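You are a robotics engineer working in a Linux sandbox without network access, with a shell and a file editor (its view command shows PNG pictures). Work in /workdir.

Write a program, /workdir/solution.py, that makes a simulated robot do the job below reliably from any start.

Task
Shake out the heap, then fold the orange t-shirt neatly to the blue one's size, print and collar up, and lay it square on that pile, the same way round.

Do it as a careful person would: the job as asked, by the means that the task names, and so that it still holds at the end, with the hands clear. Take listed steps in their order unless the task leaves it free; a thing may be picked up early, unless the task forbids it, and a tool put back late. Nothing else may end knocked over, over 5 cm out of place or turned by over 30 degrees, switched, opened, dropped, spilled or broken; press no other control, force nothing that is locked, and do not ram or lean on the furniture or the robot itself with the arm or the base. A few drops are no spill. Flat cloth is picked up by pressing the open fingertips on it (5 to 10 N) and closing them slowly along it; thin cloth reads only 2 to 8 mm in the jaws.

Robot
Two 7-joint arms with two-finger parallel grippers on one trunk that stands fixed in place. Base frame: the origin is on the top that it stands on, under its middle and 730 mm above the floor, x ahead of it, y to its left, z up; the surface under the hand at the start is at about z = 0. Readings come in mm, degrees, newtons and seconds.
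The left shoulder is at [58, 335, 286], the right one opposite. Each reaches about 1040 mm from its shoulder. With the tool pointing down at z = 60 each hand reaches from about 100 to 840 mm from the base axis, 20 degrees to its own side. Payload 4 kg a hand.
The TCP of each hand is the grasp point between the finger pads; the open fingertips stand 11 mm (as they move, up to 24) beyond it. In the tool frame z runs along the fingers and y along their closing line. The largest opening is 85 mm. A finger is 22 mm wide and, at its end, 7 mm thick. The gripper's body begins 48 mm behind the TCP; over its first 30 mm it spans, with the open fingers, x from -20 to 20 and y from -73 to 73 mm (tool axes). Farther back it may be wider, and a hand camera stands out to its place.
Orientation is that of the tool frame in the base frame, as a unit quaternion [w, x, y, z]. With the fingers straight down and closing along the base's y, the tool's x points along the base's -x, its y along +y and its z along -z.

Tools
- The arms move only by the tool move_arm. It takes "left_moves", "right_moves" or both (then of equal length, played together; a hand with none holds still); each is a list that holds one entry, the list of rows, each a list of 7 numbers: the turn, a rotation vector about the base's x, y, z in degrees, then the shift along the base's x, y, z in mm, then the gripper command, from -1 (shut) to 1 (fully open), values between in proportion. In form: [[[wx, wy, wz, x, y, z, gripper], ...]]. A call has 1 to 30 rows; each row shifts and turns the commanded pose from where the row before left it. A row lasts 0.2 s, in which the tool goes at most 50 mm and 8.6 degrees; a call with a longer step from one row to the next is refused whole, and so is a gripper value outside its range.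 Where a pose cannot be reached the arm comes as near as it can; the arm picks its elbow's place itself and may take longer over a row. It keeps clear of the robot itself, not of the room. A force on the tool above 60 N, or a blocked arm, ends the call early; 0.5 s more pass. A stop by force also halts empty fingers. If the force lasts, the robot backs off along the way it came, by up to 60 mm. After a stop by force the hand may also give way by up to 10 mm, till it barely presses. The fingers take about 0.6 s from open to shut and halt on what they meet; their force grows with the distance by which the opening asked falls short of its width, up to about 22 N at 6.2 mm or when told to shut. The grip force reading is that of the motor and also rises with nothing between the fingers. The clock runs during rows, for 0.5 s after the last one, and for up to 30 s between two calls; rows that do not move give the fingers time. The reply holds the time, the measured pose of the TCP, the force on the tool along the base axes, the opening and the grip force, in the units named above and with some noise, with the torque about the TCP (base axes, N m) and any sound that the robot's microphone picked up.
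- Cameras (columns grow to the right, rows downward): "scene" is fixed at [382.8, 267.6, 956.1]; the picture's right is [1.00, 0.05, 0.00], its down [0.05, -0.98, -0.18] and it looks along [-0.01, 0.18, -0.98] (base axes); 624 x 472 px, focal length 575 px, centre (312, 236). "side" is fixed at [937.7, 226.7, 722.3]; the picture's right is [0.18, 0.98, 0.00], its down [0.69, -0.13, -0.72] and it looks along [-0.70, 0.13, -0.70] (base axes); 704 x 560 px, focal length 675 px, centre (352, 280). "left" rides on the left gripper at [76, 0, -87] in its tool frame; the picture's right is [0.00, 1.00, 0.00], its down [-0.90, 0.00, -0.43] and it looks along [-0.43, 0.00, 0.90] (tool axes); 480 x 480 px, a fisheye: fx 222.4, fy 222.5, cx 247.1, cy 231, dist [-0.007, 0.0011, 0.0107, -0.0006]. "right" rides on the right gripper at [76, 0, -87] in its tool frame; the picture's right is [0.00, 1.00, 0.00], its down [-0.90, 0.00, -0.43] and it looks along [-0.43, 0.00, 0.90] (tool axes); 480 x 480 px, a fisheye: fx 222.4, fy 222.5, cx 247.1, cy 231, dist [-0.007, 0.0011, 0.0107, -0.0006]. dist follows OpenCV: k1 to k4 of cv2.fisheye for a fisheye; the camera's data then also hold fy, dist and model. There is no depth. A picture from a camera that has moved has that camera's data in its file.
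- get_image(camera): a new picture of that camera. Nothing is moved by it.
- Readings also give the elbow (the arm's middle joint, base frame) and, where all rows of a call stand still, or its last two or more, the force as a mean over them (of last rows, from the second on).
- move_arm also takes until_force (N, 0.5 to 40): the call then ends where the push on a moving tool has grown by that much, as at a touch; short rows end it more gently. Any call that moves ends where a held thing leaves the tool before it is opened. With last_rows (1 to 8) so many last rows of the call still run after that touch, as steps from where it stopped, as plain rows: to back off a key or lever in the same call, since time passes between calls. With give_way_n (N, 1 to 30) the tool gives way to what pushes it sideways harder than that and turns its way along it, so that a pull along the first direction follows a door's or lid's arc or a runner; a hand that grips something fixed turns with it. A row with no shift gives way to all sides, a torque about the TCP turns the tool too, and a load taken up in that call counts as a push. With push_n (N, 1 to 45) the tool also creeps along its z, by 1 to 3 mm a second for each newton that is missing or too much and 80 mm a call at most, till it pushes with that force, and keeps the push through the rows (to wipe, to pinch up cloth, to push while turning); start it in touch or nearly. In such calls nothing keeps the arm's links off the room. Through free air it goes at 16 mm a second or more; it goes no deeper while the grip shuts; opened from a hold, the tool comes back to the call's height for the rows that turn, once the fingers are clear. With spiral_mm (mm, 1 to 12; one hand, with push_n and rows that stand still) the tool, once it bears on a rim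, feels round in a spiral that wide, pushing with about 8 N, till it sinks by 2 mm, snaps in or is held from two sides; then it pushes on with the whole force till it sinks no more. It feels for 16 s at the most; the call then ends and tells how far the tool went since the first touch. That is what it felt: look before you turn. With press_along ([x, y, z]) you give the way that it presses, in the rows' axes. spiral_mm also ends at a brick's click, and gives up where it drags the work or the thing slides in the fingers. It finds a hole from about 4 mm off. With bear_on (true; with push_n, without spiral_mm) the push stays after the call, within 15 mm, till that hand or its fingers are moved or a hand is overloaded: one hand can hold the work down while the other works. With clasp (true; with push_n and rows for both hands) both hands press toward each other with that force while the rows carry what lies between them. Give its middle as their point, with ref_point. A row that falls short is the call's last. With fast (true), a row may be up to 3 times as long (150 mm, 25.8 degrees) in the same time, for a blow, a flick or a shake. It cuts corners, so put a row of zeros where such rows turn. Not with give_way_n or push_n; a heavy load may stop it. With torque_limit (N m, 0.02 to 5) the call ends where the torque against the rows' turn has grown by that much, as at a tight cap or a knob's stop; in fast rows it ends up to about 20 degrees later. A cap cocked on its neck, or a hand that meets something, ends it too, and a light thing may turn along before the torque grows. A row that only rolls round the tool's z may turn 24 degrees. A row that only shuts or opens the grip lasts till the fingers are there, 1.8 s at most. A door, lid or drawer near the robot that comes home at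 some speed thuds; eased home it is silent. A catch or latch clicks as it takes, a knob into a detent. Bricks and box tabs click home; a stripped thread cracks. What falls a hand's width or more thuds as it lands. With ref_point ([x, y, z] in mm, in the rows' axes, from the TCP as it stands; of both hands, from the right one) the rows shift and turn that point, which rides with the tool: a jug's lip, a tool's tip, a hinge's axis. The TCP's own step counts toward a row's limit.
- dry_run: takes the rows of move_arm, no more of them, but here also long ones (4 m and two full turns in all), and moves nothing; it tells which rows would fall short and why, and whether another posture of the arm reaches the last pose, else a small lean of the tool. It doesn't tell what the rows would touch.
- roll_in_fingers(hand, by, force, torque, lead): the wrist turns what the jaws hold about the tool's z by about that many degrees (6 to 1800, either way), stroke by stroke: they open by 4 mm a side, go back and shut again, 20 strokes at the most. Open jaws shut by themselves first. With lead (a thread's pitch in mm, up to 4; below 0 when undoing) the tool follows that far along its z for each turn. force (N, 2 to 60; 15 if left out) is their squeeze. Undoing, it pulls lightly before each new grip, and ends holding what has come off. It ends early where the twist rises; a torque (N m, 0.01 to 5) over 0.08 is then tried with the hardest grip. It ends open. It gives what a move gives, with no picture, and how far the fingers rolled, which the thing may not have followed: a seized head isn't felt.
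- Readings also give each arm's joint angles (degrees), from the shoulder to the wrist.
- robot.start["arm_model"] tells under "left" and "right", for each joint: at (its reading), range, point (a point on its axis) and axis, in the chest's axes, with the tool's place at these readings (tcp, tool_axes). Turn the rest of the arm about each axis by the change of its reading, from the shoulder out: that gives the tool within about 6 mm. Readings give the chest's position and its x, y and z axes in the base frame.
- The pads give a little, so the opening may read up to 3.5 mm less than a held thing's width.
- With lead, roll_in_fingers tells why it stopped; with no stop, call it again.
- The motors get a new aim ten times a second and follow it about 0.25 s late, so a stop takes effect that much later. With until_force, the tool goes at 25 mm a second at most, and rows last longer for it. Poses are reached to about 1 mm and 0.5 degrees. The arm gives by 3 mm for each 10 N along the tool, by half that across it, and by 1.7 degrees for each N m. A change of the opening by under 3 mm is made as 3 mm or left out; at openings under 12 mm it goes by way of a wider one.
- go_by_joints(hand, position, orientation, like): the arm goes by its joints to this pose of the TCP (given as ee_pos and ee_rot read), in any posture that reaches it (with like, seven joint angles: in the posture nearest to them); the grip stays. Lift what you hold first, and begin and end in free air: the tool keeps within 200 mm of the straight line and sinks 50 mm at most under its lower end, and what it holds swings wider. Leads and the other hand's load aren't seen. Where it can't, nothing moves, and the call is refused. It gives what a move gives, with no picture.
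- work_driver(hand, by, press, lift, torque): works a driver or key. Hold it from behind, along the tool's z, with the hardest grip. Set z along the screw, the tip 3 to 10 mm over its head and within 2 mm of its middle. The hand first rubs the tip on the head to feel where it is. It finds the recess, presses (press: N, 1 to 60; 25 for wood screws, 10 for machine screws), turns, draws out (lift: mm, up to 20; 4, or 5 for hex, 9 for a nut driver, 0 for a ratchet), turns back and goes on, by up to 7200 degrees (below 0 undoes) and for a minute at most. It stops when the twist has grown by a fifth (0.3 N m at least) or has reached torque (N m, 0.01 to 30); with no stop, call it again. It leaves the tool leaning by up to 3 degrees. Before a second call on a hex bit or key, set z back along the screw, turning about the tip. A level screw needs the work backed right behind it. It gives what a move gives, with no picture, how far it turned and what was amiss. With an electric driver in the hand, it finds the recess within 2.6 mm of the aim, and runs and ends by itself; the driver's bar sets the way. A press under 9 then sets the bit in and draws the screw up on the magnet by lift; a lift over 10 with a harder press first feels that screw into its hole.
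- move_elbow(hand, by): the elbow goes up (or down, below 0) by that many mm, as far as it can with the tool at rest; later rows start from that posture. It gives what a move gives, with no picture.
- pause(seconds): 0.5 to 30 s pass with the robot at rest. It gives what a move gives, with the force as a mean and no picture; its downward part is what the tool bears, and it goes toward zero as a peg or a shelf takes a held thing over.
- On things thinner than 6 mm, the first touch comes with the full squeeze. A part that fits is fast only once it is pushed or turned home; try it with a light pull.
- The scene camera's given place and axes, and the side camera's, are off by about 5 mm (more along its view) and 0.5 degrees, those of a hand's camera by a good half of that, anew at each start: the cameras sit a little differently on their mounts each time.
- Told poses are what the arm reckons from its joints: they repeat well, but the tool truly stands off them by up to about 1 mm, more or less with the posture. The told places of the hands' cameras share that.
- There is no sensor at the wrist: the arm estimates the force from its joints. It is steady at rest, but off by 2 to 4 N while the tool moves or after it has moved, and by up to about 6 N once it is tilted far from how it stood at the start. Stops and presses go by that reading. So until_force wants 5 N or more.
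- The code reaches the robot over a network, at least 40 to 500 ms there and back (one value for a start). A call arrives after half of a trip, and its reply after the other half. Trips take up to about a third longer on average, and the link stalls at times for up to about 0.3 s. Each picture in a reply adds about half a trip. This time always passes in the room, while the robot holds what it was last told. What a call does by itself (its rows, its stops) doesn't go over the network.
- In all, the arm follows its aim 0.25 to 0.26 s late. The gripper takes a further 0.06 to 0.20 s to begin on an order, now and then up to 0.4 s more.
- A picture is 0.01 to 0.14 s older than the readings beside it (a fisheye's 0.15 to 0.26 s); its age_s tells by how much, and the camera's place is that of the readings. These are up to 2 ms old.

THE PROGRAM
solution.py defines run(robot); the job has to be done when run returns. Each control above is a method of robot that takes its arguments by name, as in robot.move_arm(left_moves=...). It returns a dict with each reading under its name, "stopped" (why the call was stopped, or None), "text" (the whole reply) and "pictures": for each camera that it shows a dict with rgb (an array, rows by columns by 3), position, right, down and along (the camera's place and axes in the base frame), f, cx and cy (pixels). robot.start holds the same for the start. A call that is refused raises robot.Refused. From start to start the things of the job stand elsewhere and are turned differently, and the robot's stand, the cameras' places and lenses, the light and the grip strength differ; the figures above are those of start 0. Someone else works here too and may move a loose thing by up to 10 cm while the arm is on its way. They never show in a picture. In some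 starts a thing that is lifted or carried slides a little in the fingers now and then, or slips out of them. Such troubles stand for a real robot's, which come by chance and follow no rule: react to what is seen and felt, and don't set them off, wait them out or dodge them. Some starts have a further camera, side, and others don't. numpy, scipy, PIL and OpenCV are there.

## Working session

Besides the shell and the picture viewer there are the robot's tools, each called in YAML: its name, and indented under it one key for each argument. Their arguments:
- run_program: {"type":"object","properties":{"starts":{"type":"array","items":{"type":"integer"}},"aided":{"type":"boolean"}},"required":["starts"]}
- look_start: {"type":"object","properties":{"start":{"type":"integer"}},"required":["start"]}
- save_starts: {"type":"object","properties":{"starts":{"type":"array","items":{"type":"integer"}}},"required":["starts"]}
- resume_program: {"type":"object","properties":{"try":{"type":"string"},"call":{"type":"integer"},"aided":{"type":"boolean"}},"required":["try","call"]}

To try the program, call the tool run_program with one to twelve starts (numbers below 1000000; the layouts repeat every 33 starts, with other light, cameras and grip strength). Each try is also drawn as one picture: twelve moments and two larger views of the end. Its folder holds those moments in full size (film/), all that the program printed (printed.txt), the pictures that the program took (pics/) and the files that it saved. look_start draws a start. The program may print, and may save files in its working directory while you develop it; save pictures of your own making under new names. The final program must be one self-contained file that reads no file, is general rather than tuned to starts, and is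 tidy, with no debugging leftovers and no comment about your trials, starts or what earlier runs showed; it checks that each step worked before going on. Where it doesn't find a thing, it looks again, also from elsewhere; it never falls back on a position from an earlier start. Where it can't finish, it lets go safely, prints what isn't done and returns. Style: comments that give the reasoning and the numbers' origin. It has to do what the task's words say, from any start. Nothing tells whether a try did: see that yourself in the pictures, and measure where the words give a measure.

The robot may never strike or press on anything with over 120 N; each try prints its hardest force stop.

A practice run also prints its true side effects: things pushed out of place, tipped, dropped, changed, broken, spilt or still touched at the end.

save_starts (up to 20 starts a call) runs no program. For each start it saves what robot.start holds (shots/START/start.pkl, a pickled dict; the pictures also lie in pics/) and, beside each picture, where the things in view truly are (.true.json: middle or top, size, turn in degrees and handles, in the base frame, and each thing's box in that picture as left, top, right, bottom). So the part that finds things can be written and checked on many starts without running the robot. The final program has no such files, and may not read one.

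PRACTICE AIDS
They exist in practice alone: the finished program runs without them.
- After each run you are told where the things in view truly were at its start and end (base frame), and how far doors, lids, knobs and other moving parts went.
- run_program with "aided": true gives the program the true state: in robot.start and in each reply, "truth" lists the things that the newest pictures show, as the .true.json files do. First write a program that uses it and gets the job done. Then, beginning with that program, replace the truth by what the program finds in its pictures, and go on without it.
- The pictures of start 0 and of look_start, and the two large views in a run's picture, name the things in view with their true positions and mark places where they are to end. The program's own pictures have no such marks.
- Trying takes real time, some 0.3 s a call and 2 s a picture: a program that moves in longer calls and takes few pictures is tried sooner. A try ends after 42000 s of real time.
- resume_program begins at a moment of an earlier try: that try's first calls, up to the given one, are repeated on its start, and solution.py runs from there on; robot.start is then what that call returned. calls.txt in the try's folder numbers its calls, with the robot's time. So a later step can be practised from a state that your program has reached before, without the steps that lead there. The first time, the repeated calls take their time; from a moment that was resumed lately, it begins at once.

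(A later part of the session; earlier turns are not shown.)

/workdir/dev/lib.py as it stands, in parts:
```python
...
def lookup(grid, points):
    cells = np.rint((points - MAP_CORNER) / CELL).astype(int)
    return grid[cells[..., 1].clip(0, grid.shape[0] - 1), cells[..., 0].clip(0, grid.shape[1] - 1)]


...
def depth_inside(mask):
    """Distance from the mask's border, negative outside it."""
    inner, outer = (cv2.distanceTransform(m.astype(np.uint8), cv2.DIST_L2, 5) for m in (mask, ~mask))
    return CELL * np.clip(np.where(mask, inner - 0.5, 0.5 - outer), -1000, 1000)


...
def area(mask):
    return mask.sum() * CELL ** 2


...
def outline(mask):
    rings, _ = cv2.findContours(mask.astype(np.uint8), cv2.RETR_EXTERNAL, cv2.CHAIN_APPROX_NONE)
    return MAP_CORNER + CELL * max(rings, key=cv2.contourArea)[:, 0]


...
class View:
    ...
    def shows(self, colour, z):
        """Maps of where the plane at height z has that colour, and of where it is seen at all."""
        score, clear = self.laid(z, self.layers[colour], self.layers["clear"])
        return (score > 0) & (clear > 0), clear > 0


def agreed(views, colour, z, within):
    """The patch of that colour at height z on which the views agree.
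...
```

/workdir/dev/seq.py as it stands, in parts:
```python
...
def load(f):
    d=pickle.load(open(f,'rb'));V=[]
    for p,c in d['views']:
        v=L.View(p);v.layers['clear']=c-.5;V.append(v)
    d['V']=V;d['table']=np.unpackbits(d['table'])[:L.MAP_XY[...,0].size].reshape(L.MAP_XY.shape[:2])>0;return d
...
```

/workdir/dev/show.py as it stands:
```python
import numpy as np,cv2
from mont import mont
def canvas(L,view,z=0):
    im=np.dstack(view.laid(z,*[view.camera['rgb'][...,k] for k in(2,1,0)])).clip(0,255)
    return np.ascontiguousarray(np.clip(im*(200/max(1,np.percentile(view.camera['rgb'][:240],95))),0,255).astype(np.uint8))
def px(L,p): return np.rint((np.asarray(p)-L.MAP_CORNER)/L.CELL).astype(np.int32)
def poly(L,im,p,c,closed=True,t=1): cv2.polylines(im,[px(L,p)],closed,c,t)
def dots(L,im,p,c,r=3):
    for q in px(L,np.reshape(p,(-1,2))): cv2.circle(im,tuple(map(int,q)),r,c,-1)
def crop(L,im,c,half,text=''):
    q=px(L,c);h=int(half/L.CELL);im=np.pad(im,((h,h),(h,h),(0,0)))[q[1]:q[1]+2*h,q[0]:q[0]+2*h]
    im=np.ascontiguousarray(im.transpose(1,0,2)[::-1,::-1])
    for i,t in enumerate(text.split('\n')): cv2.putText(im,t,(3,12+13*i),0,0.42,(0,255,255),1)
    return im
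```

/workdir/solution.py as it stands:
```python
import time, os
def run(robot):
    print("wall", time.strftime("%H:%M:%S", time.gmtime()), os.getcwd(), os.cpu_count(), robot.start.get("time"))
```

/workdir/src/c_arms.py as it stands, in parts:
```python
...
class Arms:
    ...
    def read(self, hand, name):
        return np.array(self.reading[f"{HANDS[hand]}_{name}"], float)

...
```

```bash
cd /workdir/dev; export OMP_NUM_THREADS=1; cat > bm.py <<'E'
import sys,glob,pickle,re
for s in sys.argv[1:]:
    log=open(f'../runs/{s}/log.txt').read();i=log.index('\nOP ');n0=int(re.findall(r'\n(\d+) ',log[:i])[-1])
    ev=[(int(re.findall(r'\n(\d+) ',log[:m.start()])[-1]),m.group(0)) for m in re.finditer(r'(?m)^(OP|slide by|tow ).*',log)]
    for f in sorted(glob.glob(f'../runs/{s}/look_*.pkl')):
        n=int(f[-7:-4])
        if n>=n0-3:
            d=pickle.load(open(f,'rb'));ev.append((n-.5,'   B %s %s  T %s top %s neck %s'%(d['B']['centre'],d['B']['yaw'],d['T']['centre'],d['T']['top_z'],d['T']['neck'])))
    print(s);[print(' ',*e) for e in sorted(ev)]
E
python bm.py 008_start14 008_start16 008_start19 008_start17
```

```text
008_start14
  97.5    B [498.0, 232.0, 31.0] 80.0  T [533.0, -190.0, 14.0] top 39.0 neck [629.0, -247.0, 2.0]
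  99 OP pair -0.5 0
  100.5    B [498.0, 232.0, 31.0] 80.0  T [533.0, -190.0, 14.0] top 39.0 neck [629.0, -247.0, 2.0]
  117 OP nudge 4
  117 slide by [14,10] turn 10
  118.5    B [498.0, 232.0, 31.0] 80.0  T [485.0, 228.0, 54.0] top 79.0 neck [598.0, 216.0, 43.0]
  128 OP off
  128 tow L by [-37,-257] turn 0 lean 0 cost 0.0
  129.5    B [498.0, 232.0, 31.0] 80.0  T [488.0, 230.0, 54.0] top 75.0 neck [599.0, 216.0, 43.0]
  148.5    B [498.0, 232.0, 31.0] 80.0  T [453.0, -12.0, 12.0] top 38.0 neck [564.0, -20.0, 2.0]
  152 OP stage FL 7
  152 slide by [-203,-45] turn -139
  153.5    B [498.0, 232.0, 31.0] 80.0  T [453.0, -12.0, 12.0] top 38.0 neck [564.0, -20.0, 2.0]
  162 OP tow FL 40 0
  162 tow FL by [235,286] turn -48 lean 0 cost 0.5
  163.5    B [498.0, 232.0, 31.0] 80.0  T [275.0, -46.0, 12.0] top 39.0 neck [192.0, -121.0, 2.0]
  183.5    B [498.0, 232.0, 31.0] 80.0  T [504.0, 219.0, 52.0] top 73.0 neck [387.0, 217.0, 43.0]
008_start16
  174.5    B [588.0, 215.0, 31.0] 75.0  T [575.0, -107.0, 15.0] top 38.0 neck [679.0, -150.0, 2.0]
  177 OP pair 0.5 40
  177 slide by [-203,107] turn 22
  178.5    B [588.0, 215.0, 31.0] 75.0  T [575.0, -107.0, 15.0] top 38.0 neck [679.0, -150.0, 2.0]
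  187.5    B [588.0, 215.0, 31.0] 75.0  T [374.0, -6.0, 14.0] top 38.0 neck [485.0, -5.0, 2.0]
  208 OP nudge 7
  208 slide by [19,8] turn 10
  209.5    B [588.0, 215.0, 31.0] 75.0  T [600.0, 210.0, 55.0] top 80.0 neck [466.0, 250.0, 41.0]
  219 OP off
  219 tow NR by [-304,-128] turn 0 lean 0 cost 0.0
  220.5    B [588.0, 215.0, 31.0] 75.0  T [602.0, 211.0, 54.0] top 81.0 neck [466.0, 249.0, 39.0]
008_start19
  94.5    B [673.0, -215.0, 31.0] 42.0  T [275.0, -16.0, 15.0] top 42.0 neck [169.0, -60.0, 2.0]
  96 OP pair 0.5 40
  96 slide by [116,21] turn -25
  97.5    B [673.0, -215.0, 31.0] 42.0  T [275.0, -16.0, 15.0] top 42.0 neck [169.0, -60.0, 2.0]
  107.5    B [673.0, -215.0, 31.0] 42.0  T [388.0, -3.0, 14.0] top 40.0 neck [273.0, 0.0, 2.0]
  126 OP nudge 4
  126 slide by [12,15] turn 14
  127.5    B [673.0, -215.0, 31.0] 42.0  T [674.0, -227.0, 55.0] top 80.0 neck [608.0, -142.0, 43.0]
  138 OP off
  138 tow R by [-205,-160] turn 0 lean 0 cost 0.0
  139.5    B [673.0, -215.0, 31.0] 42.0  T [676.0, -224.0, 55.0] top 82.0 neck [608.0, -142.0, 43.0]
  160.5    B [676.0, -215.0, 31.0] 42.0  T [467.0, -385.0, 13.0] top 43.0 neck [394.0, -296.0, 2.0]
  164 OP stage FR 7
  164 slide by [60,446] turn 77
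  165.5    B [676.0, -215.0, 31.0] 42.0  T [467.0, -385.0, 13.0] top 43.0 neck [394.0, -296.0, 2.0]
  173 OP tow FR 25 0
  173 tow FR by [155,-276] turn -68 lean 0 cost 28.9
  174.5    B [689.0, -178.0, 31.0] 6.0  T [537.0, 65.0, 13.0] top 43.0 neck [431.0, 28.0, 2.0]
  193.5    B [700.0, -207.0, 31.0] 2.0  T [694.0, -218.0, 53.0] top 80.0 neck [628.0, -117.0, 43.0]
008_start17
  101.5    B [316.0, 461.0, 31.0] 142.0  T [262.0, 172.0, 14.0] top 46.0 neck [147.0, 148.0, 2.0]
  104 OP stage FL 12
  104 slide by [36,-34] turn 15
  105.5    B [316.0, 461.0, 31.0] 142.0  T [262.0, 172.0, 14.0] top 46.0 neck [147.0, 148.0, 2.0]
  115 OP tow FL 60 0
  115 tow FL by [35,320] turn 37 lean 0 cost 0.4
  116.5    B [316.0, 461.0, 31.0] 142.0  T [292.0, 148.0, 13.0] top 47.0 neck [187.0, 96.0, 2.0]
  135 OP nudge 7
  135 slide by [-17,0] turn -14
  136.5    B [316.0, 461.0, 31.0] 142.0  T [342.0, 470.0, 51.0] top 80.0 neck [318.0, 349.0, 43.0]
  146 OP off
  146 tow NR by [95,-316] turn 0 lean 0 cost 0.0
  147.5    B [316.0, 461.0, 31.0] 142.0  T [338.0, 470.0, 51.0] top 82.0 neck [311.0, 351.0, 43.0]
  169.5    B [315.0, 464.0, 31.0] 142.0  T [380.0, 262.0, 27.0] top 99.0 neck [303.0, 299.0, 8.0]
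  173 OP twist 90 7
  173 slide by [42,-42] turn 90
  174.5    B [315.0, 464.0, 31.0] 142.0  T [380.0, 262.0, 27.0] top 99.0 neck [303.0, 299.0, 8.0]
  184 OP stage FL 7
  184 slide by [-116,-95] turn -57
  185.5    B [315.0, 464.0, 31.0] 142.0  T [393.0, 248.0, 24.0] top 102.0 neck [300.0, 299.0, 2.0]
  197 OP tow FL 15 0
  198.5    B [315.0, 464.0, 31.0] 142.0  T [341.0, 178.0, 18.0] top 64.0 neck [319.0, 293.0, 2.0]
  205.5    B [315.0, 464.0, 31.0] 142.0  T [341.0, 178.0, 18.0] top 64.0 neck [319.0, 293.0, 2.0]
```

```bash
cd /workdir/dev; grep -h -A14 "^def tow_track" src_008/*.py src_009/*.py src_010/*.py | cut -c1-190; grep -h -A10 "^def release_poses" src_008/*.py | cut -c1-170; grep -h "PACKET_BITE *=\|PACKET_BITE," src_008/*.py src_009/*.py | head -3; grep -h "^RESULT" ../runs/01[456]_start*/log.txt | head -50; cat mock.py | head -120
```

```text
def tow_track(packet, share, centres, axes, grounds, lift, lean):
    offset = packet.size * share
    grip = pinch_poses(packet.point(*share), -placed(unit(offset), 0, packet.axis), PACKET_LAYERS, PACKET_BITE, ground=grounds[0])
    points, ways = placed(offset - unit(offset) * PACKET_BITE, centres, axes), placed(unit(offset), 0, axes)
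    headings = grip[SHUT][HEADING] + np.unwrap(bearing(axes), period=360) - bearing(axes[0])
    heights = max(grounds) + np.interp(length(points - points[-1]), (0, 150), (20, lift))
    return track(*grip, pose(points[0], grounds[0] + 25, headings[0]),
                 *pose(points, heights, headings, -ways * lean)[1:-1],
                 *release_poses(points[-1], ways[-1], grounds[1] + TOW_END, headings[-1], -ways[-1] * lean, 45, TOW_WIPE))


TOW_END, TOW_WIPE = 20, 45


def slide_track(packet, centre, axis, turn, ground):
--
def tow_track(edge, outward, goal, way, grounds):
    """Take a packet by its side and draw it along 'way' till that side lies at goal.

    Onto the pile, the side is carried so high that its drooping corners clear the top.
    """
    grip = pinch_poses(edge, -outward, PACKET_LAYERS, PACKET_BITE, ground=grounds[0])
    heading = grip[SHUT][HEADING] + wrap(bearing(way) - bearing(outward))
    end = goal - way * (PACKET_BITE - TOW_OVER)
    high, low = PILE_TOP + (TOW_LIFT if grounds[1] else 25), grounds[1] + 20
    return track(*grip, altered(grip[SHUT], z=high, shift=15 * outward), pose(end - 150 * way, high, heading),
                 pose(end - TOW_SLOPE * (high - low) * way, high, heading),
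                 *release_poses(end, way, low, heading, width=45, wipe=45))


def slide_track(routes, layers):
--
def tow_track(edge, outward, goal, way, lean):
    """Take a packet by a side and draw it along 'way' onto the pile, till that side lies at goal.

    Taken by the side away from the pile, it turns over like a page. The side is carried
    so high that only the packet's far edge brushes the pile.
    """
    grip = pinch_poses(edge, -outward, PACKET_LAYERS, PACKET_BITE)
    before = grip[SHUT][HEADING]
    heading = before + wrap(bearing(way) - bearing(outward), 180)
    end = goal - way * (PACKET_BITE - TOW_OVER)
    high, low = PILE_TOP + TOW_LIFT, PILE_TOP + 20
    rise = [(15, high, lean)] if outward @ way > 0 else [(-45, 105, 0), (-140, max(high, 148), 0)]
    return track(*grip, *(pose(grip[SHUT][XY] + out * outward, z, before, -tilt * outward) for out, z, tilt in rise),
                 pose(end - 150 * way, high, heading, -lean * way),
                 pose(end - TOW_SLOPE * (high - low) * way, high, heading, -lean * way),
def release_poses(end, way, z, heading, lean=UPRIGHT, width=35, wipe=WIPE):
    """Down, open while going on, and away.

    Going on, the rear finger wipes the pinched edge over, so that it falls flat.
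    """
    return [pose(end, z, heading, lean), pose(end + way * 10, z - 3, heading, lean, width),
            pose(end + way * wipe, z - 6, heading, lean, width), pose(end + way * 1.3 * wipe, z + 90, heading, lean, JAWS)]


def pair_plans(grips, ends, ways, lines, span, hang, wipe=WIPE):
    """Plans that take cloth with both hands and lay it along ways, the left hand at +line, the right at -line."""
PACKET_BITE = 50
    grip = pinch_poses(packet.point(*share), -placed(unit(offset), 0, packet.axis), PACKET_LAYERS, PACKET_BITE, ground=grounds[0])
    points, ways = placed(offset - unit(offset) * PACKET_BITE, centres, axes), placed(unit(offset), 0, axes)
RESULT misfit 21 off [2,-8] turn -2 [186,207] out 2 full 0.97 print 127
RESULT misfit 18 off [-4,-1] turn -4 [175,217] out 7 full 0.95 print 135
RESULT misfit 27 off [10,-11] turn 5 [175,216] out 6 full 0.96 print 141
RESULT misfit 23 off [-8,-3] turn -5 [203,220] out 7 full 0.94 print 155
RESULT misfit 12 off [1,-3] turn 3 [196,221] out 4 full 0.97 print 156
RESULT misfit 15 off [4,-7] turn 3 [181,220] out 5 full 0.96 print 144
RESULT misfit 19 off [-6,-5] turn -3 [176,217] out 6 full 0.98 print 150
RESULT misfit 31 off [-3,-9] turn -8 [192,215] out 4 full 0.96 print 143
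RESULT misfit 15 off [0,-6] turn -0 [173,209] out 8 full 0.96 print 127
RESULT misfit 19 off [2,-8] turn -1 [212,210] out 5 full 0.96 print 142
RESULT misfit 28 off [8,-4] turn 7 [176,219] out 5 full 0.95 print 151
RESULT misfit 14 off [3,-4] turn 3 [176,214] out 3 full 0.97 print 151
RESULT misfit 16 off [2,4] turn 2 [200,210] out 6 full 0.98 print 156
RESULT misfit 10 off [-2,3] turn -1 [186,217] out 3 full 0.96 print 154
RESULT misfit 18 off [-3,-3] turn -4 [199,214] out 3 full 0.98 print 160
RESULT misfit 44 off [6,1] turn 14 [172,212] out 5 full 0.94 print 148
RESULT misfit 16 off [7,-4] turn 2 [187,209] out 4 full 0.96 print 159
RESULT misfit 18 off [-4,8] turn -2 [185,213] out 7 full 0.96 print 158
RESULT misfit 12 off [2,-2] turn 1 [185,212] out 5 full 0.97 print 146
RESULT misfit 19 off [6,-5] turn 5 [201,215] out 3 full 0.94 print 145
RESULT misfit 24 off [-1,-8] turn 4 [204,210] out 3 full 0.96 print 148
RESULT misfit 10 off [-1,2] turn -1 [196,218] out 3 full 0.93 print 151
RESULT misfit 12 off [0,-4] turn 3 [197,232] out 14 full 0.95 print 148
"""Offline stand-in: no physics, only checks rows and renders a scripted cloth."""
import sys,os,pickle,json,time,numpy as np,cv2,importlib.util
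from scipy.spatial.transform import Rotation as R
sys.path.insert(0,'/workdir/dev')
spec=importlib.util.spec_from_file_location('L','/workdir/solution.py');L=importlib.util.module_from_spec(spec);spec.loader.exec_module(L)
def layout(s):
    d=pickle.load(open(f'/workdir/shots/{s}/start.pkl','rb'));t={}
    for c in d['pictures']:
        for x in json.load(open(f'/workdir/shots/{s}/pics/000_{c}.true.json'))['things']: t[x['name']]=x
    hd=-45 if s in(6,8,10,15,19,24) else 0 if s in(5,7,9,14,16,18,20,21,32) else 45
    votes=0
    for h in L.HANDS:
        v=L.View(d['pictures'][h]);w,sc=v.laid(0,v.layers['wood'],np.asarray(v.camera['rgb'])[...,0]);votes=votes|((w>0)&(sc>70))
    w=L.main_patch(L.opened(votes>0,30),L.length(L.MAP_XY-L.MIDDLE)<400);q=L.local(L.MAP_XY[w],0,L.toward(hd))
    return d,t,hd,q[:,0].min(),q[:,0].max(),q[:,1].max()
class Mock:
    class Refused(Exception):pass
    def __init__(s,n,up,sh=(0,0)):
        d,t,hd,a,b,u=layout(n);s.d=d;s.up=up;s.t=0
        b=415+50*round((b-417)/50);a=b-800;s.board=L.placed([(b+5,u-1200),(b+350,u-1200),(b+350,u+50),(b+5,u+50)],0,L.toward(hd));s.table=L.placed([(a,u-1200),(b,u-1200),(b,u),(a,u)],0,L.toward(hd));s.dim=(hd,int(a),int(b),int(u))
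        B=t['folded blue t-shirt'];s.B=(L.placed(sh,np.array(B['centre'][:2]),L.toward(B['yaw']+90)),L.toward(B['yaw']+90))
        O=t['orange t-shirt'];c=np.array(O['centre'][:2]);s.cloth=L.hull(np.vstack([c+85*L.toward(np.arange(0,360,40)),np.array(O['own_corners'])[:,:2]]));s.print=None
        s.p=[np.array(d[h+'_ee_pos']) for h in L.HANDS];s.R=[R.from_quat(np.roll(d[h+'_ee_rot'],-1)) for h in L.HANDS];s.w=[85,85]
        s.hd=[L.azimuth(k,s.p[k][:2])+(2*k-1)*d[h+'_joint angles'][6] for k,h in enumerate(L.HANDS)]
        s.B0=s.B[0];s.state='heap';s.grab={};s.hist=[];s.trace=[];s.start={**d,**s.reading()}
    def tip(s,k): return s.p[k]+s.R[k].apply([0,0,24.3])
    def reading(s):
        r={'time':round(s.t,1),'stopped':None,'text':''}
        for k,h in enumerate(L.HANDS):
            s.hd[k]+=L.wrap(L.bearing(s.R[k].apply([1,0,0]))-s.hd[k])
            r.update({h+'_ee_pos':s.p[k].round(1).tolist(),h+'_ee_rot':np.roll(s.R[k].as_quat(),1).tolist(),h+'_opening':max(s.w[k],4),h+'_gripper_force':0,h+'_ft_force':[0,0,7*(s.tip(k)[2]<8+42*(np.abs(L.local(s.tip(k)[:2],*s.B))<(100,120)).all())],
              h+'_joint angles':[0,0,0,0,0,0,(s.hd[k]-L.azimuth(k,s.p[k][:2]))*(2*k-1)],h+'_elbow':L.raised_elbow(k,s.p[k]-s.R[k].apply([0,0,309.5])).tolist()})
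        return r
    def pause(s,seconds): s.t+=seconds;return s.reading()
    def go_by_joints(s,**k): raise s.Refused()
    def move_arm(s,left_moves,right_moves,fast=False,**o):
        assert len(left_moves[0])==len(right_moves[0])<=30
        for rows in zip(left_moves[0],right_moves[0]):
            for k,r in enumerate(rows):
                assert np.linalg.norm(r[:3])<=8.6*(3 if fast else 1) and np.linalg.norm(r[3:6])<=50*(3 if fast else 1) and -1<=r[6]<=1,r
                s.p[k]=s.p[k]+r[3:6];s.R[k]=R.from_rotvec(r[:3],degrees=True)*s.R[k];s.w[k]=(r[6]+1)*42.5
                if s.w[k]==0 and k not in s.grab:s.grab[k]=s.tip(k)
            s.t+=.2;h0=list(s.hd);s.reading()
            for k in(0,1):
                pen=np.array([101,121])-np.abs(L.local(s.tip(k)[:2],*s.B))
                if s.w[k]>80 and s.tip(k)[2]<-4 and pen.min()>0:
                    d=L.unit(np.array(rows[k][3:5]))*pen.min()
                    if L.length(s.cloth.mean(0)-s.B[0])<60:s.cloth=s.cloth+d;s.print=s.print+d
                    s.B=(s.B[0]+d,s.B[1]);s.hist.append([s.tip(0),s.tip(1)]);break
            if s.state in('packet','flat'):
                on=[k for k in(0,1) if k in s.grab and s.state=='packet' or s.w[k]>80 and s.tip(k)[2]<20 and L.length(s.cloth.mean(0)-s.B[0])>60]
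                if on and len(s.grab)<2:
                    k=on[0];c0=s.hist[-1][k][:2];mv=lambda q:L.placed(L.local(q,c0,L.toward(h0[k])),s.tip(k)[:2],L.toward(s.hd[k]));s.cloth=mv(s.cloth);s.o,s.a=mv(s.o),mv(s.o+s.a)-mv(s.o)
                    if s.print is not None:s.print=mv(s.print)
                    if len(s.cloth)==len(L.SHIRT):s.cloth=L.placed(L.SHIRT,s.o,s.a)
            s.hist.append([s.tip(0),s.tip(1)])
            if s.grab and all(s.w[k]>0 for k in s.grab):s.drop();s.grab={}
        s.t+=.8
        if s.state=='heap' and s.grab and len(s.hist)>9:
            k=list(s.grab)[0]
            if s.tip(k)[2]<25 and s.hist[-8][k][2]>100:
                s.cloth=L.placed([(-20,0),(20,0),(70,-330),(0,-480),(-70,-330)],s.tip(k)[:2],L.unit((s.tip(k)-s.hist[-8][k])[:2]));s.state='cone';s.trace.append(s.cloth)
        return s.reading()
    def drop(s):
        ks=list(s.grab);now=np.mean([s.hist[-2][k] for k in ks],0)[:2];way=L.unit(now-np.mean([s.hist[-7][k] for k in ks],0)[:2]);bar=np.array([(-60,-12),(60,-12),(60,12),(-60,12)])
        if s.state=='cone' and len(ks)==1: s.state='heap';return
        if s.state=='packet' and len(ks)==2:s.cloth=L.placed([(-93,75),(93,75),(93,-147),(-93,-147)],now,way);s.print=L.placed(bar-(0,82),now,way);s.trace.append(s.cloth);return
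        if s.state=='packet' and len(ks)==1:
            if not s.up:
                mv=lambda q:q-2*((q-now)@way)[...,None]*way;s.cloth=mv(s.cloth);s.o=mv(s.o);s.up=True;s.print=L.placed(bar+(0,240),s.o,s.a)
            s.trace.append(s.cloth);return
        if s.state=='cone':
            s.o,s.a=now-way*310,way;sh=L.SHIRT.copy();sh[:,1]=sh[:,1].clip(0,325);s.cloth=L.placed(sh,s.o,s.a);s.state='spread'
        elif s.state=='packet': s.cloth=L.placed([(-93,75),(93,75),(93,-147),(-93,-147)],now,way);s.o,s.a=now-way*355,way;s.up=True
        elif len(ks)==2 and max(h[0][2] for h in s.hist[-20:])>250:
            e0=(s.grab[0]-s.grab[1])[:2]@L.right_of(s.a);s.o,s.a=now+way*30,-way;e1=(s.tip(0)-s.tip(1))[:2]@L.right_of(s.a)
            s.up^=bool(e0*e1<0);s.cloth=L.placed(L.SHIRT.clip((-205,0),(205,999)),s.o,s.a);s.state='flat'
        else:
            m=(now+np.mean([s.grab[k] for k in ks],0)[:2])/2+5*way;q=L.local(L.resampled(s.cloth,4),m,way);q[:,1]=q[:,1].clip(0,None);s.cloth=L.placed(q,m,way)
            if abs(way@s.a)>.7:
                s.state='packet';s.cloth=L.placed([(-93,0),(93,0),(93,222),(-93,222)],m,way)
                if way@s.a<0: s.a=way;s.o=m-way*205;s.up=not s.up
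        s.print=L.placed(bar+(0,240),s.o,s.a) if s.up and s.state!='spread' else None;s.trace.append(s.cloth)
    def get_image(s,camera):
        if camera not in L.HANDS: raise s.Refused()
        k=L.HANDS.index(camera);p=dict(s.d['pictures'][camera]);Q=s.R[k];s.t+=.3
        p.update(position=s.p[k]+Q.apply([76,0,-87]),right=Q.apply([0,1,0]),down=Q.apply([-.9026,0,-.4305]),along=Q.apply([-.4305,0,.9026]))
        im=np.full((480,480,3),(100,98,88),np.uint8);v=L.View.__new__(L.View);v.camera=p
        box=np.array([(-1,-1),(1,-1),(1,1),(-1,1)]);z=54 if L.length(s.cloth.mean(0)-s.B[0])<60 else 4
        for poly,h,c in((s.table,0,(170,128,80)),(L.placed(box*(90,110),*s.B),36,(55,75,95)),(L.placed(box*(60,12)-(0,80),*s.B),40,(200,190,170)),(s.cloth,z,(165,88,45)),(s.print,z,(200,170,130)),(s.board,131,(190,200,200))):
            if poly is not None:
                q=L.resampled(poly,5);cv2.fillPoly(im,[np.rint(v.project(np.c_[q,np.full(len(q),h)])[0]*8).astype(np.int32)],c,cv2.LINE_8,3)
        p['rgb']=im;return {'pictures':{camera:p},'stopped':None,'text':''}
def stop(*a): raise L.Halt()
def one(n):
    from mont import mont
    d=f'/tmp/mock/000_start{n}';os.makedirs(d,exist_ok=True);os.chdir(d);os.system('rm -f *')
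    m=Mock(n%33,n//33%2==1,[(0,0),(0,-150),(-250,0),(0,-100)][n//66]);t=time.time();L.TIME_LIMIT=330;L.Job.let_go=stop;L.run(m)
    im=np.full((330,330,3),255,np.uint8);px=lambda q:np.rint(np.c_[165-q[:,1]/4.5,270-q[:,0]/4.5]).astype(np.int32)
    cv2.fillPoly(im,[px(m.table)],(190,220,235));cv2.fillPoly(im,[px(L.placed(np.array([(-1,-1),(1,-1),(1,1),(-1,1)])*(94,114),*m.B))],(200,100,0))
    cv2.fillPoly(im,[px(m.board)],(255,220,200))
    for b in((60,330),(60,-330),(0,0)):cv2.circle(im,tuple(map(int,px(np.array([b]))[0])),10,(0,0,0),-1)
    for q,c in zip(m.trace,[(0,160,0),(200,0,200)]+[(0,0,255)]*9):cv2.polylines(im,[px(q)],True,c)
    cv2.putText(im,str(n),(3,15),0,.5,(0,0,0));cv2.imwrite('plan.png',im)
    cs=[l.split()[1][:5]+(l.split()[2] if l.split()[1] in('stack','fold') else '')+':'+l.split()[3]+('*' if l.split()[1][:4]=='fold' and l.split()[2][1:2] in('2','3') else '') for l in open('log.txt') if l.startswith('plan') and ('NO' in l or l.split()[1][:4]!='look' and (float(l.split('/')[-1])>6 or 'make_' in l or 'push' in l or 'stack' in l or 'slide' in l))][:12]+['OK' if 'RESULT' in open('log.txt').read() else 'FAIL']+[str(np.rint(m.B[0]-m.B0))]
    print(n,m.dim,'t%.0f cpu%.0f'%(m.t,time.time()-t),*cs,*[l for l in open('log.txt') if 'Error' in l],flush=True)
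if __name__=='__main__':
    from multiprocessing import Pool
    ns=eval(sys.argv[1]);Pool(2,maxtasksperchild=1).map(one,ns,1)
    from mont import mont
    mont([cv2.imread(f'/tmp/mock/000_start{n}/plan.png') for n in ns][:36],'/workdir/dev/m.png',6,280)
```

```bash
cd /workdir/runs; grep -H "SETBACK" 01[56]_start*/log.txt | sed 's/\/log.txt:SETBACK//' | sort | uniq -c | sort -k3 | cut -c1-140; echo; grep -n -B12 "too crumpled" 016_start*/log.txt | grep -v "#\|plan look\|pile\|photograph" | cut -c1-190 | tail -24; echo; grep -n -B7 "stands in the hands" 016_start358/log.txt | grep -v "#T" | cut -c1-200
```

```text
      1 015_start325 a side does not stay folded
      1 016_start358 a side does not stay folded
      1 015_start300 forced
      1 015_start303 forced
      1 015_start306 forced
      1 015_start315 forced
      1 015_start318 forced
      1 015_start322 forced
      1 016_start358 something stands in the hands' way
      1 015_start300 the arms have no room for the next step
      1 015_start301 the arms have no room for the next step
      1 015_start303 the arms have no room for the next step
      1 015_start315 the arms have no room for the next step
      1 015_start317 the arms have no room for the next step
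      1 015_start318 the arms have no room for the next step
      1 015_start322 the arms have no room for the next step
      1 016_start331 the arms have no room for the next step
      1 016_start334 the arms have no room for the next step
      1 016_start342 the arms have no room for the next step
      1 016_start343 the arms have no room for the next step
      1 016_start344 the arms have no room for the next step
      1 016_start349 the arms have no room for the next step
      2 016_start340 the arms have no room for the next step
      2 016_start353 the arms have no room for the next step
      2 016_start354 the arms have no room for the next step
      3 016_start345 the arms have no room for the next step
      3 016_start357 the arms have no room for the next step
      1 016_start334 the collar end is tucked under
      1 016_start349 the collar end is tucked under
      2 016_start344 the collar end is tucked under
      2 016_start353 the collar end is tucked under
      1 015_start319 the fingers hold no cloth
      1 016_start331 the folded shirt does not cover the pile
      1 015_start313 the folded shirt does not lie square on the pile
      1 016_start345 the folded shirt does not lie square on the pile
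      1 015_start301 the shirt is not folded neatly
      1 015_start310 the shirt is not folded neatly
      1 015_start317 the shirt is not folded neatly
      1 016_start340 the shirt is not folded neatly
      1 016_start343 the shirt is not folded neatly
      1 016_start357 the shirt is not folded neatly
      1 016_start358 the shirt is not folded neatly
      2 016_start354 the shirt is not folded neatly
      1 016_start331 the shirt lies too crumpled to be slid
      1 016_start349 the shirt lies too crumpled to be slid
      1 016_start358 the shirt lies too crumpled to be slid

016_start331/log.txt-639-240 settle.go_by_joints left[4,-14,0,101,0,93,0] t 662.7 real 7213 | [273,316] z402.8 F[2,0,0] w44.9 | [368,140] z396.4 F[0,0,1] w45.5 
016_start331/log.txt-642-241 settle.go_by_joints right[48,31,0,50,0,93,6] t 666.4 real 7216 | [273,316] z402.8 F[2,0,0] w44.9 | [366,141] z396.9 F[1,1,-2] w45.5 
016_start331/log.txt-645-box 243 [283,638] -134 [179,214] out 1 full 0.96
016_start331/log.txt-647-cloth 243 overlap 0.584 flat False up False [181,506] -71 hems 1
016_start331/log.txt-648-room: strain 71 cramped 5 key 73
016_start331/log.txt-649-   why Lobst 76@1.0
016_start331/log.txt:650:SETBACK the shirt lies too crumpled to be slid
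--
016_start349/log.txt-757-279 find_orange.look [6] t 733.9 real 7904 | [375,40] z403.0 F[1,1,0] w45.2 | [308,-159] z388.0 F[1,0,0] w44.8 
016_start349/log.txt-760-280 settle.go_by_joints left[43,16,0,70,0,94,0] t 737.1 real 7906 | [377,39] z402.2 F[2,0,-1] w45.2 | [308,-159] z388.0 F[0,0,0] w44.8 
016_start349/log.txt-763-box 282 [677,-212] 134 [179,222] out 1 full 0.96
016_start349/log.txt-765-cloth 282 overlap 0.529 flat False up False [766,19] 179 hems 1
016_start349/log.txt-766-room: strain 5 cramped 38 key 31
016_start349/log.txt-767-   why arms 5@2.0
016_start349/log.txt:768:SETBACK the shirt lies too crumpled to be slid
--
016_start358/log.txt-323-117 find_orange.look [6] t 349.6 real 3344 | [383,315] z403.2 F[0,1,-1] w45.1 | [411,128] z388.1 F[-1,-2,2] w45.6 
016_start358/log.txt-326-118 settle.go_by_joints right[46,28,0,57,0,83,4] t 352.9 real 3347 | [383,315] z403.2 F[0,1,-1] w45.1 | [411,129] z389.1 F[-2,0,2] w45.6 
016_start358/log.txt-329-box 120 [172,516] -162 [181,216] out 2 full 0.96
016_start358/log.txt-331-cloth 120 overlap 0.590 flat False up False [341,197] 87 hems 2
016_start358/log.txt-332-room: strain 14 cramped 0 key 20
016_start358/log.txt-333-   why arms 14@0.0
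016_start358/log.txt:334:SETBACK the shirt lies too crumpled to be slid

227-    #q [13,22,7,112,-4,45,-38] [82,29,11,101,-6,51,-34]
229-84 find_orange.look [6] t 258.7 real 2192 | [246,227] z403.1 F[1,1,1] w45.1 | [219,11] z384.2 F[-1,0,1] w45.6 
230-    #q [22,-14,-4,101,-1,93,3] [75,-3,7,98,3,69,-3]
232-box 86 [312,190] 35 [182,430] out 4 full 0.97
233-plan fold [10] 5/5
234:SETBACK something stands in the hands' way
```

```bash
cd /workdir/dev; export OMP_NUM_THREADS=1; cat seq.py | head -40; cat hist.py; python hist.py 016 2>&1 | cut -c1-330
```

```text
import sys,pickle,glob,numpy as np,lib as L
from show import *
def load(f):
    d=pickle.load(open(f,'rb'));V=[]
    for p,c in d['views']:
        v=L.View(p);v.layers['clear']=c-.5;V.append(v)
    d['V']=V;d['table']=np.unpackbits(d['table'])[:L.MAP_XY[...,0].size].reshape(L.MAP_XY.shape[:2])>0;return d
def tile(f,half=320,z=5,k=0):
    d=load(f);T=d['T'];im=canvas(L,d['V'][k],z)
    if T:
        for p,c in zip(T['own_corners']+[T['neck']],[(255,0,0),(255,255,0),(0,255,0),(0,255,255),(255,255,255)]):dots(L,im,p[:2],c,3 if half>250 else 1)
        c=T['centre'][:2]
    else:
        m=L.agreed(d['V'],'orange',5,d['table']);c=L.MAP_XY[m].mean(0) if m.any() else L.MIDDLE
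    return crop(L,im,c,half,f.split('start')[1].replace('/look_',':')[:-4]+' t%d'%d['t']+(' %.2f'%T['lies_open'] if T else '')),T
if __name__=='__main__':
    run,cols,h=sys.argv[1],int(sys.argv[2]),int(sys.argv[3]);ims=[]
    for s in sys.argv[4:]:
        row=[];last=None
        for f in sorted(glob.glob(f'../runs/{run}_start{s}/look_*.pkl'))[2:]:
            im,T=tile(f);q=np.array(T['own_corners']) if T else np.random.rand(1)*1e5
            if last is not None and np.abs(q-last).max()>12:row.append(im)
            last=q
        ims+=row+[im*0]*(-len(row)%cols)
    mont(ims,'m.png',cols,h)
# hist.py run... : the course of each try up to its first lay on the pile, by layout
import sys,glob,re
R={}
for run in sys.argv[1:]:
  for d in sorted(glob.glob(f'../runs/{run}_start*')):
    s=int(d.split('start')[1]);log=open(d+'/log.txt').read();done='RESULT' in log
    if done: log=log[:log.index('RESULT')]
    o=''
    for l in log.split('\n'):
        for k,c in(('plan trail_out [','t'),('plan lay_by_hem [','H'),('plan make_room [0','m'),('plan make_room [1','m'),('plan make_room [','1'),('plan fold_side [','s'),('plan fold [','X'),('plan slide_packet [','p'),('plan stack [','P'),('SETBACK the arms have no room for the next',''),('SETBACK','!')):
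            if l.startswith(k): o+=c;break
        if re.match(r'\d+ \S*lay_out.release',l) and not o.endswith('H'): o+='w'
        if l.startswith('cloth') and 'flat True up True' in l: o+='^'
    t=re.findall(r' t (\d+)',log)[-1];R.setdefault(s%33,[]).append(f"{run[1:]}:{o}{'' if done else '…'}({t})")
for k in sorted(R): print(k,*R[k])
1 16:twwHtwwHsssXpP!ttwww!twwH^1^Hss…(911)
4 16:twHss1s1XpP!ttw…(490)
10 16:twwH^HsssXpP!ttwwwHtwwH11twwH^m^H…(1001)
12 16:twwH^1twwHssss1XpP(525)
13 16:twwHsss1XPppP!ttw…(543)
14 16:twwH^HHs1sXPpP!ttwwHsss1XpP!ttwHsss…(999)
15 16:twHs1ssXpP(313)
19 16:ttwwwwHssXpP!ttwwwwwww!ttwwH…(888)
23 16:twwH^HssXpP!ttwwwHsss1XpP!ttwH…(966)
24 16:twwHsssXpP!ttwwH^1^1^HHHss1s1XpP!…(919)
27 16:twttwwHHsssXpP!ttwwwwHsssXpP(887)
28 16:twwHs11s1X!ttw!twwmHss1s11XPpP!ttwwHsssssss1!t…(1066)
```

```bash
cd /workdir/dev; export OMP_NUM_THREADS=1; python seq.py 016 8 200 349 334 2>&1 | tail -3; grep "^cloth" ../runs/016_start349/log.txt | cut -c1-80
```

```text
cloth 8 overlap 0.198 flat False up True [440,-548] -22 hems 0
cloth 16 overlap 0.295 flat False up False [312,-257] 18 hems 0
cloth 26 overlap 0.242 flat False up False [489,-277] 162 hems 0
cloth 39 overlap 0.489 flat False up True [196,-117] 62 hems 0
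cloth 52 overlap 0.628 flat False up False [464,-105] 125 hems 0
cloth 70 overlap 0.467 flat False up False [78,-24] 23 hems 0
cloth 84 overlap 0.677 flat False up False [424,-97] 127 hems 1
cloth 95 overlap 0.925 flat True up False [385,-395] 95 hems 1
cloth 163 overlap 0.300 flat False up True [793,-187] -167 hems 0
cloth 172 overlap 0.165 flat False up False [404,-60] 175 hems 0
cloth 180 overlap 0.378 flat False up True [264,-364] 62 hems 0
cloth 189 overlap 0.439 flat False up True [409,357] -103 hems 0
cloth 203 overlap 0.584 flat False up True [104,-30] 19 hems 0
cloth 217 overlap 0.636 flat False up False [491,182] -139 hems 0
cloth 230 overlap 0.458 flat False up False [314,318] -91 hems 0
cloth 243 overlap 0.485 flat False up False [226,-135] 70 hems 0
cloth 255 overlap 0.582 flat False up False [615,-108] 117 hems 0
cloth 268 overlap 0.640 flat False up True [329,190] -33 hems 0
cloth 282 overlap 0.529 flat False up False [766,19] 179 hems 1
cloth 290 overlap 0.467 flat False up False [287,15] -68 hems 0
cloth 300 overlap 0.500 flat False up False [484,39] 130 hems 0
cloth 313 overlap 0.482 flat False up False [583,-39] 114 hems 0
cloth 326 overlap 0.824 flat False up False [550,-83] 146 hems 1
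```

View /workdir/dev/m.png

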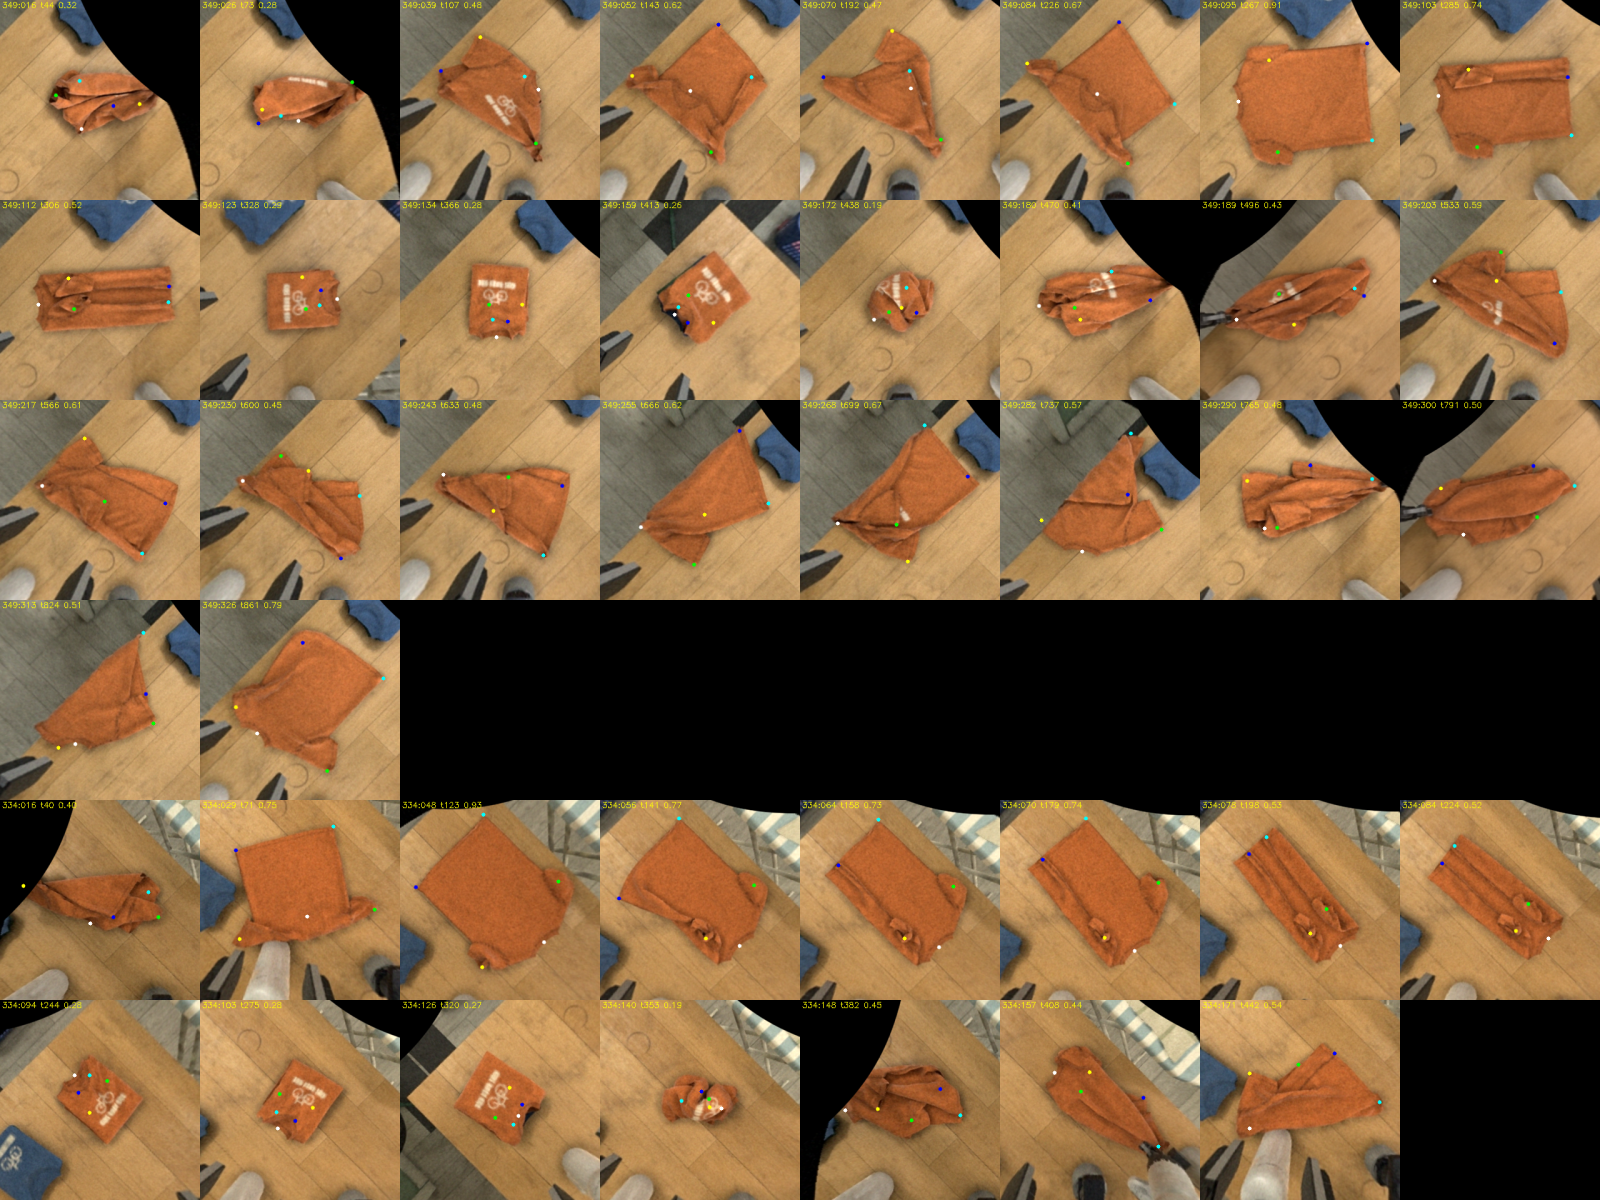

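```bash
cd /workdir/dev; export OMP_NUM_THREADS=1; python seq.py 016 10 160 358 2>&1 | tail -3; cp m.png m1.png;  python seq.py 015 10 160 325 2>&1 | tail -3; python -c "
import cv2,numpy as np
cv2.imwrite('m.png',np.vstack([cv2.imread('m1.png'),cv2.imread('m.png')]))"
cat > t13.py <<'E'
from seq import *
for s,ns in(('334',(171,)),('343',None)):
  for f in sorted(glob.glob(f'../runs/016_start{s}/look_*.pkl'))[-12:-6]:
    d=load(f);m=L.agreed(d['V'],'orange',4,d['table'])
    if m.any():
        seen=np.any([v.shows('clear',4)[1] for v in d['V']],0);print(s,f[-7:-4],L.area(m),(L.lookup(L.depth_inside(seen),L.outline(m))>5).mean().round(3))
E
python t13.py
```

```text
334 171 81392.0 0.937
334 174 80584.0 0.947
334 177 81436.0 0.937
334 180 80644.0 0.949
334 183 63284.0 0.645
334 186 80756.0 0.949
343 187 72448.0 0.931
343 190 71456.0 0.926
343 193 72528.0 0.907
343 196 71504.0 0.924
343 199 53412.0 0.664
343 202 71896.0 0.939
```

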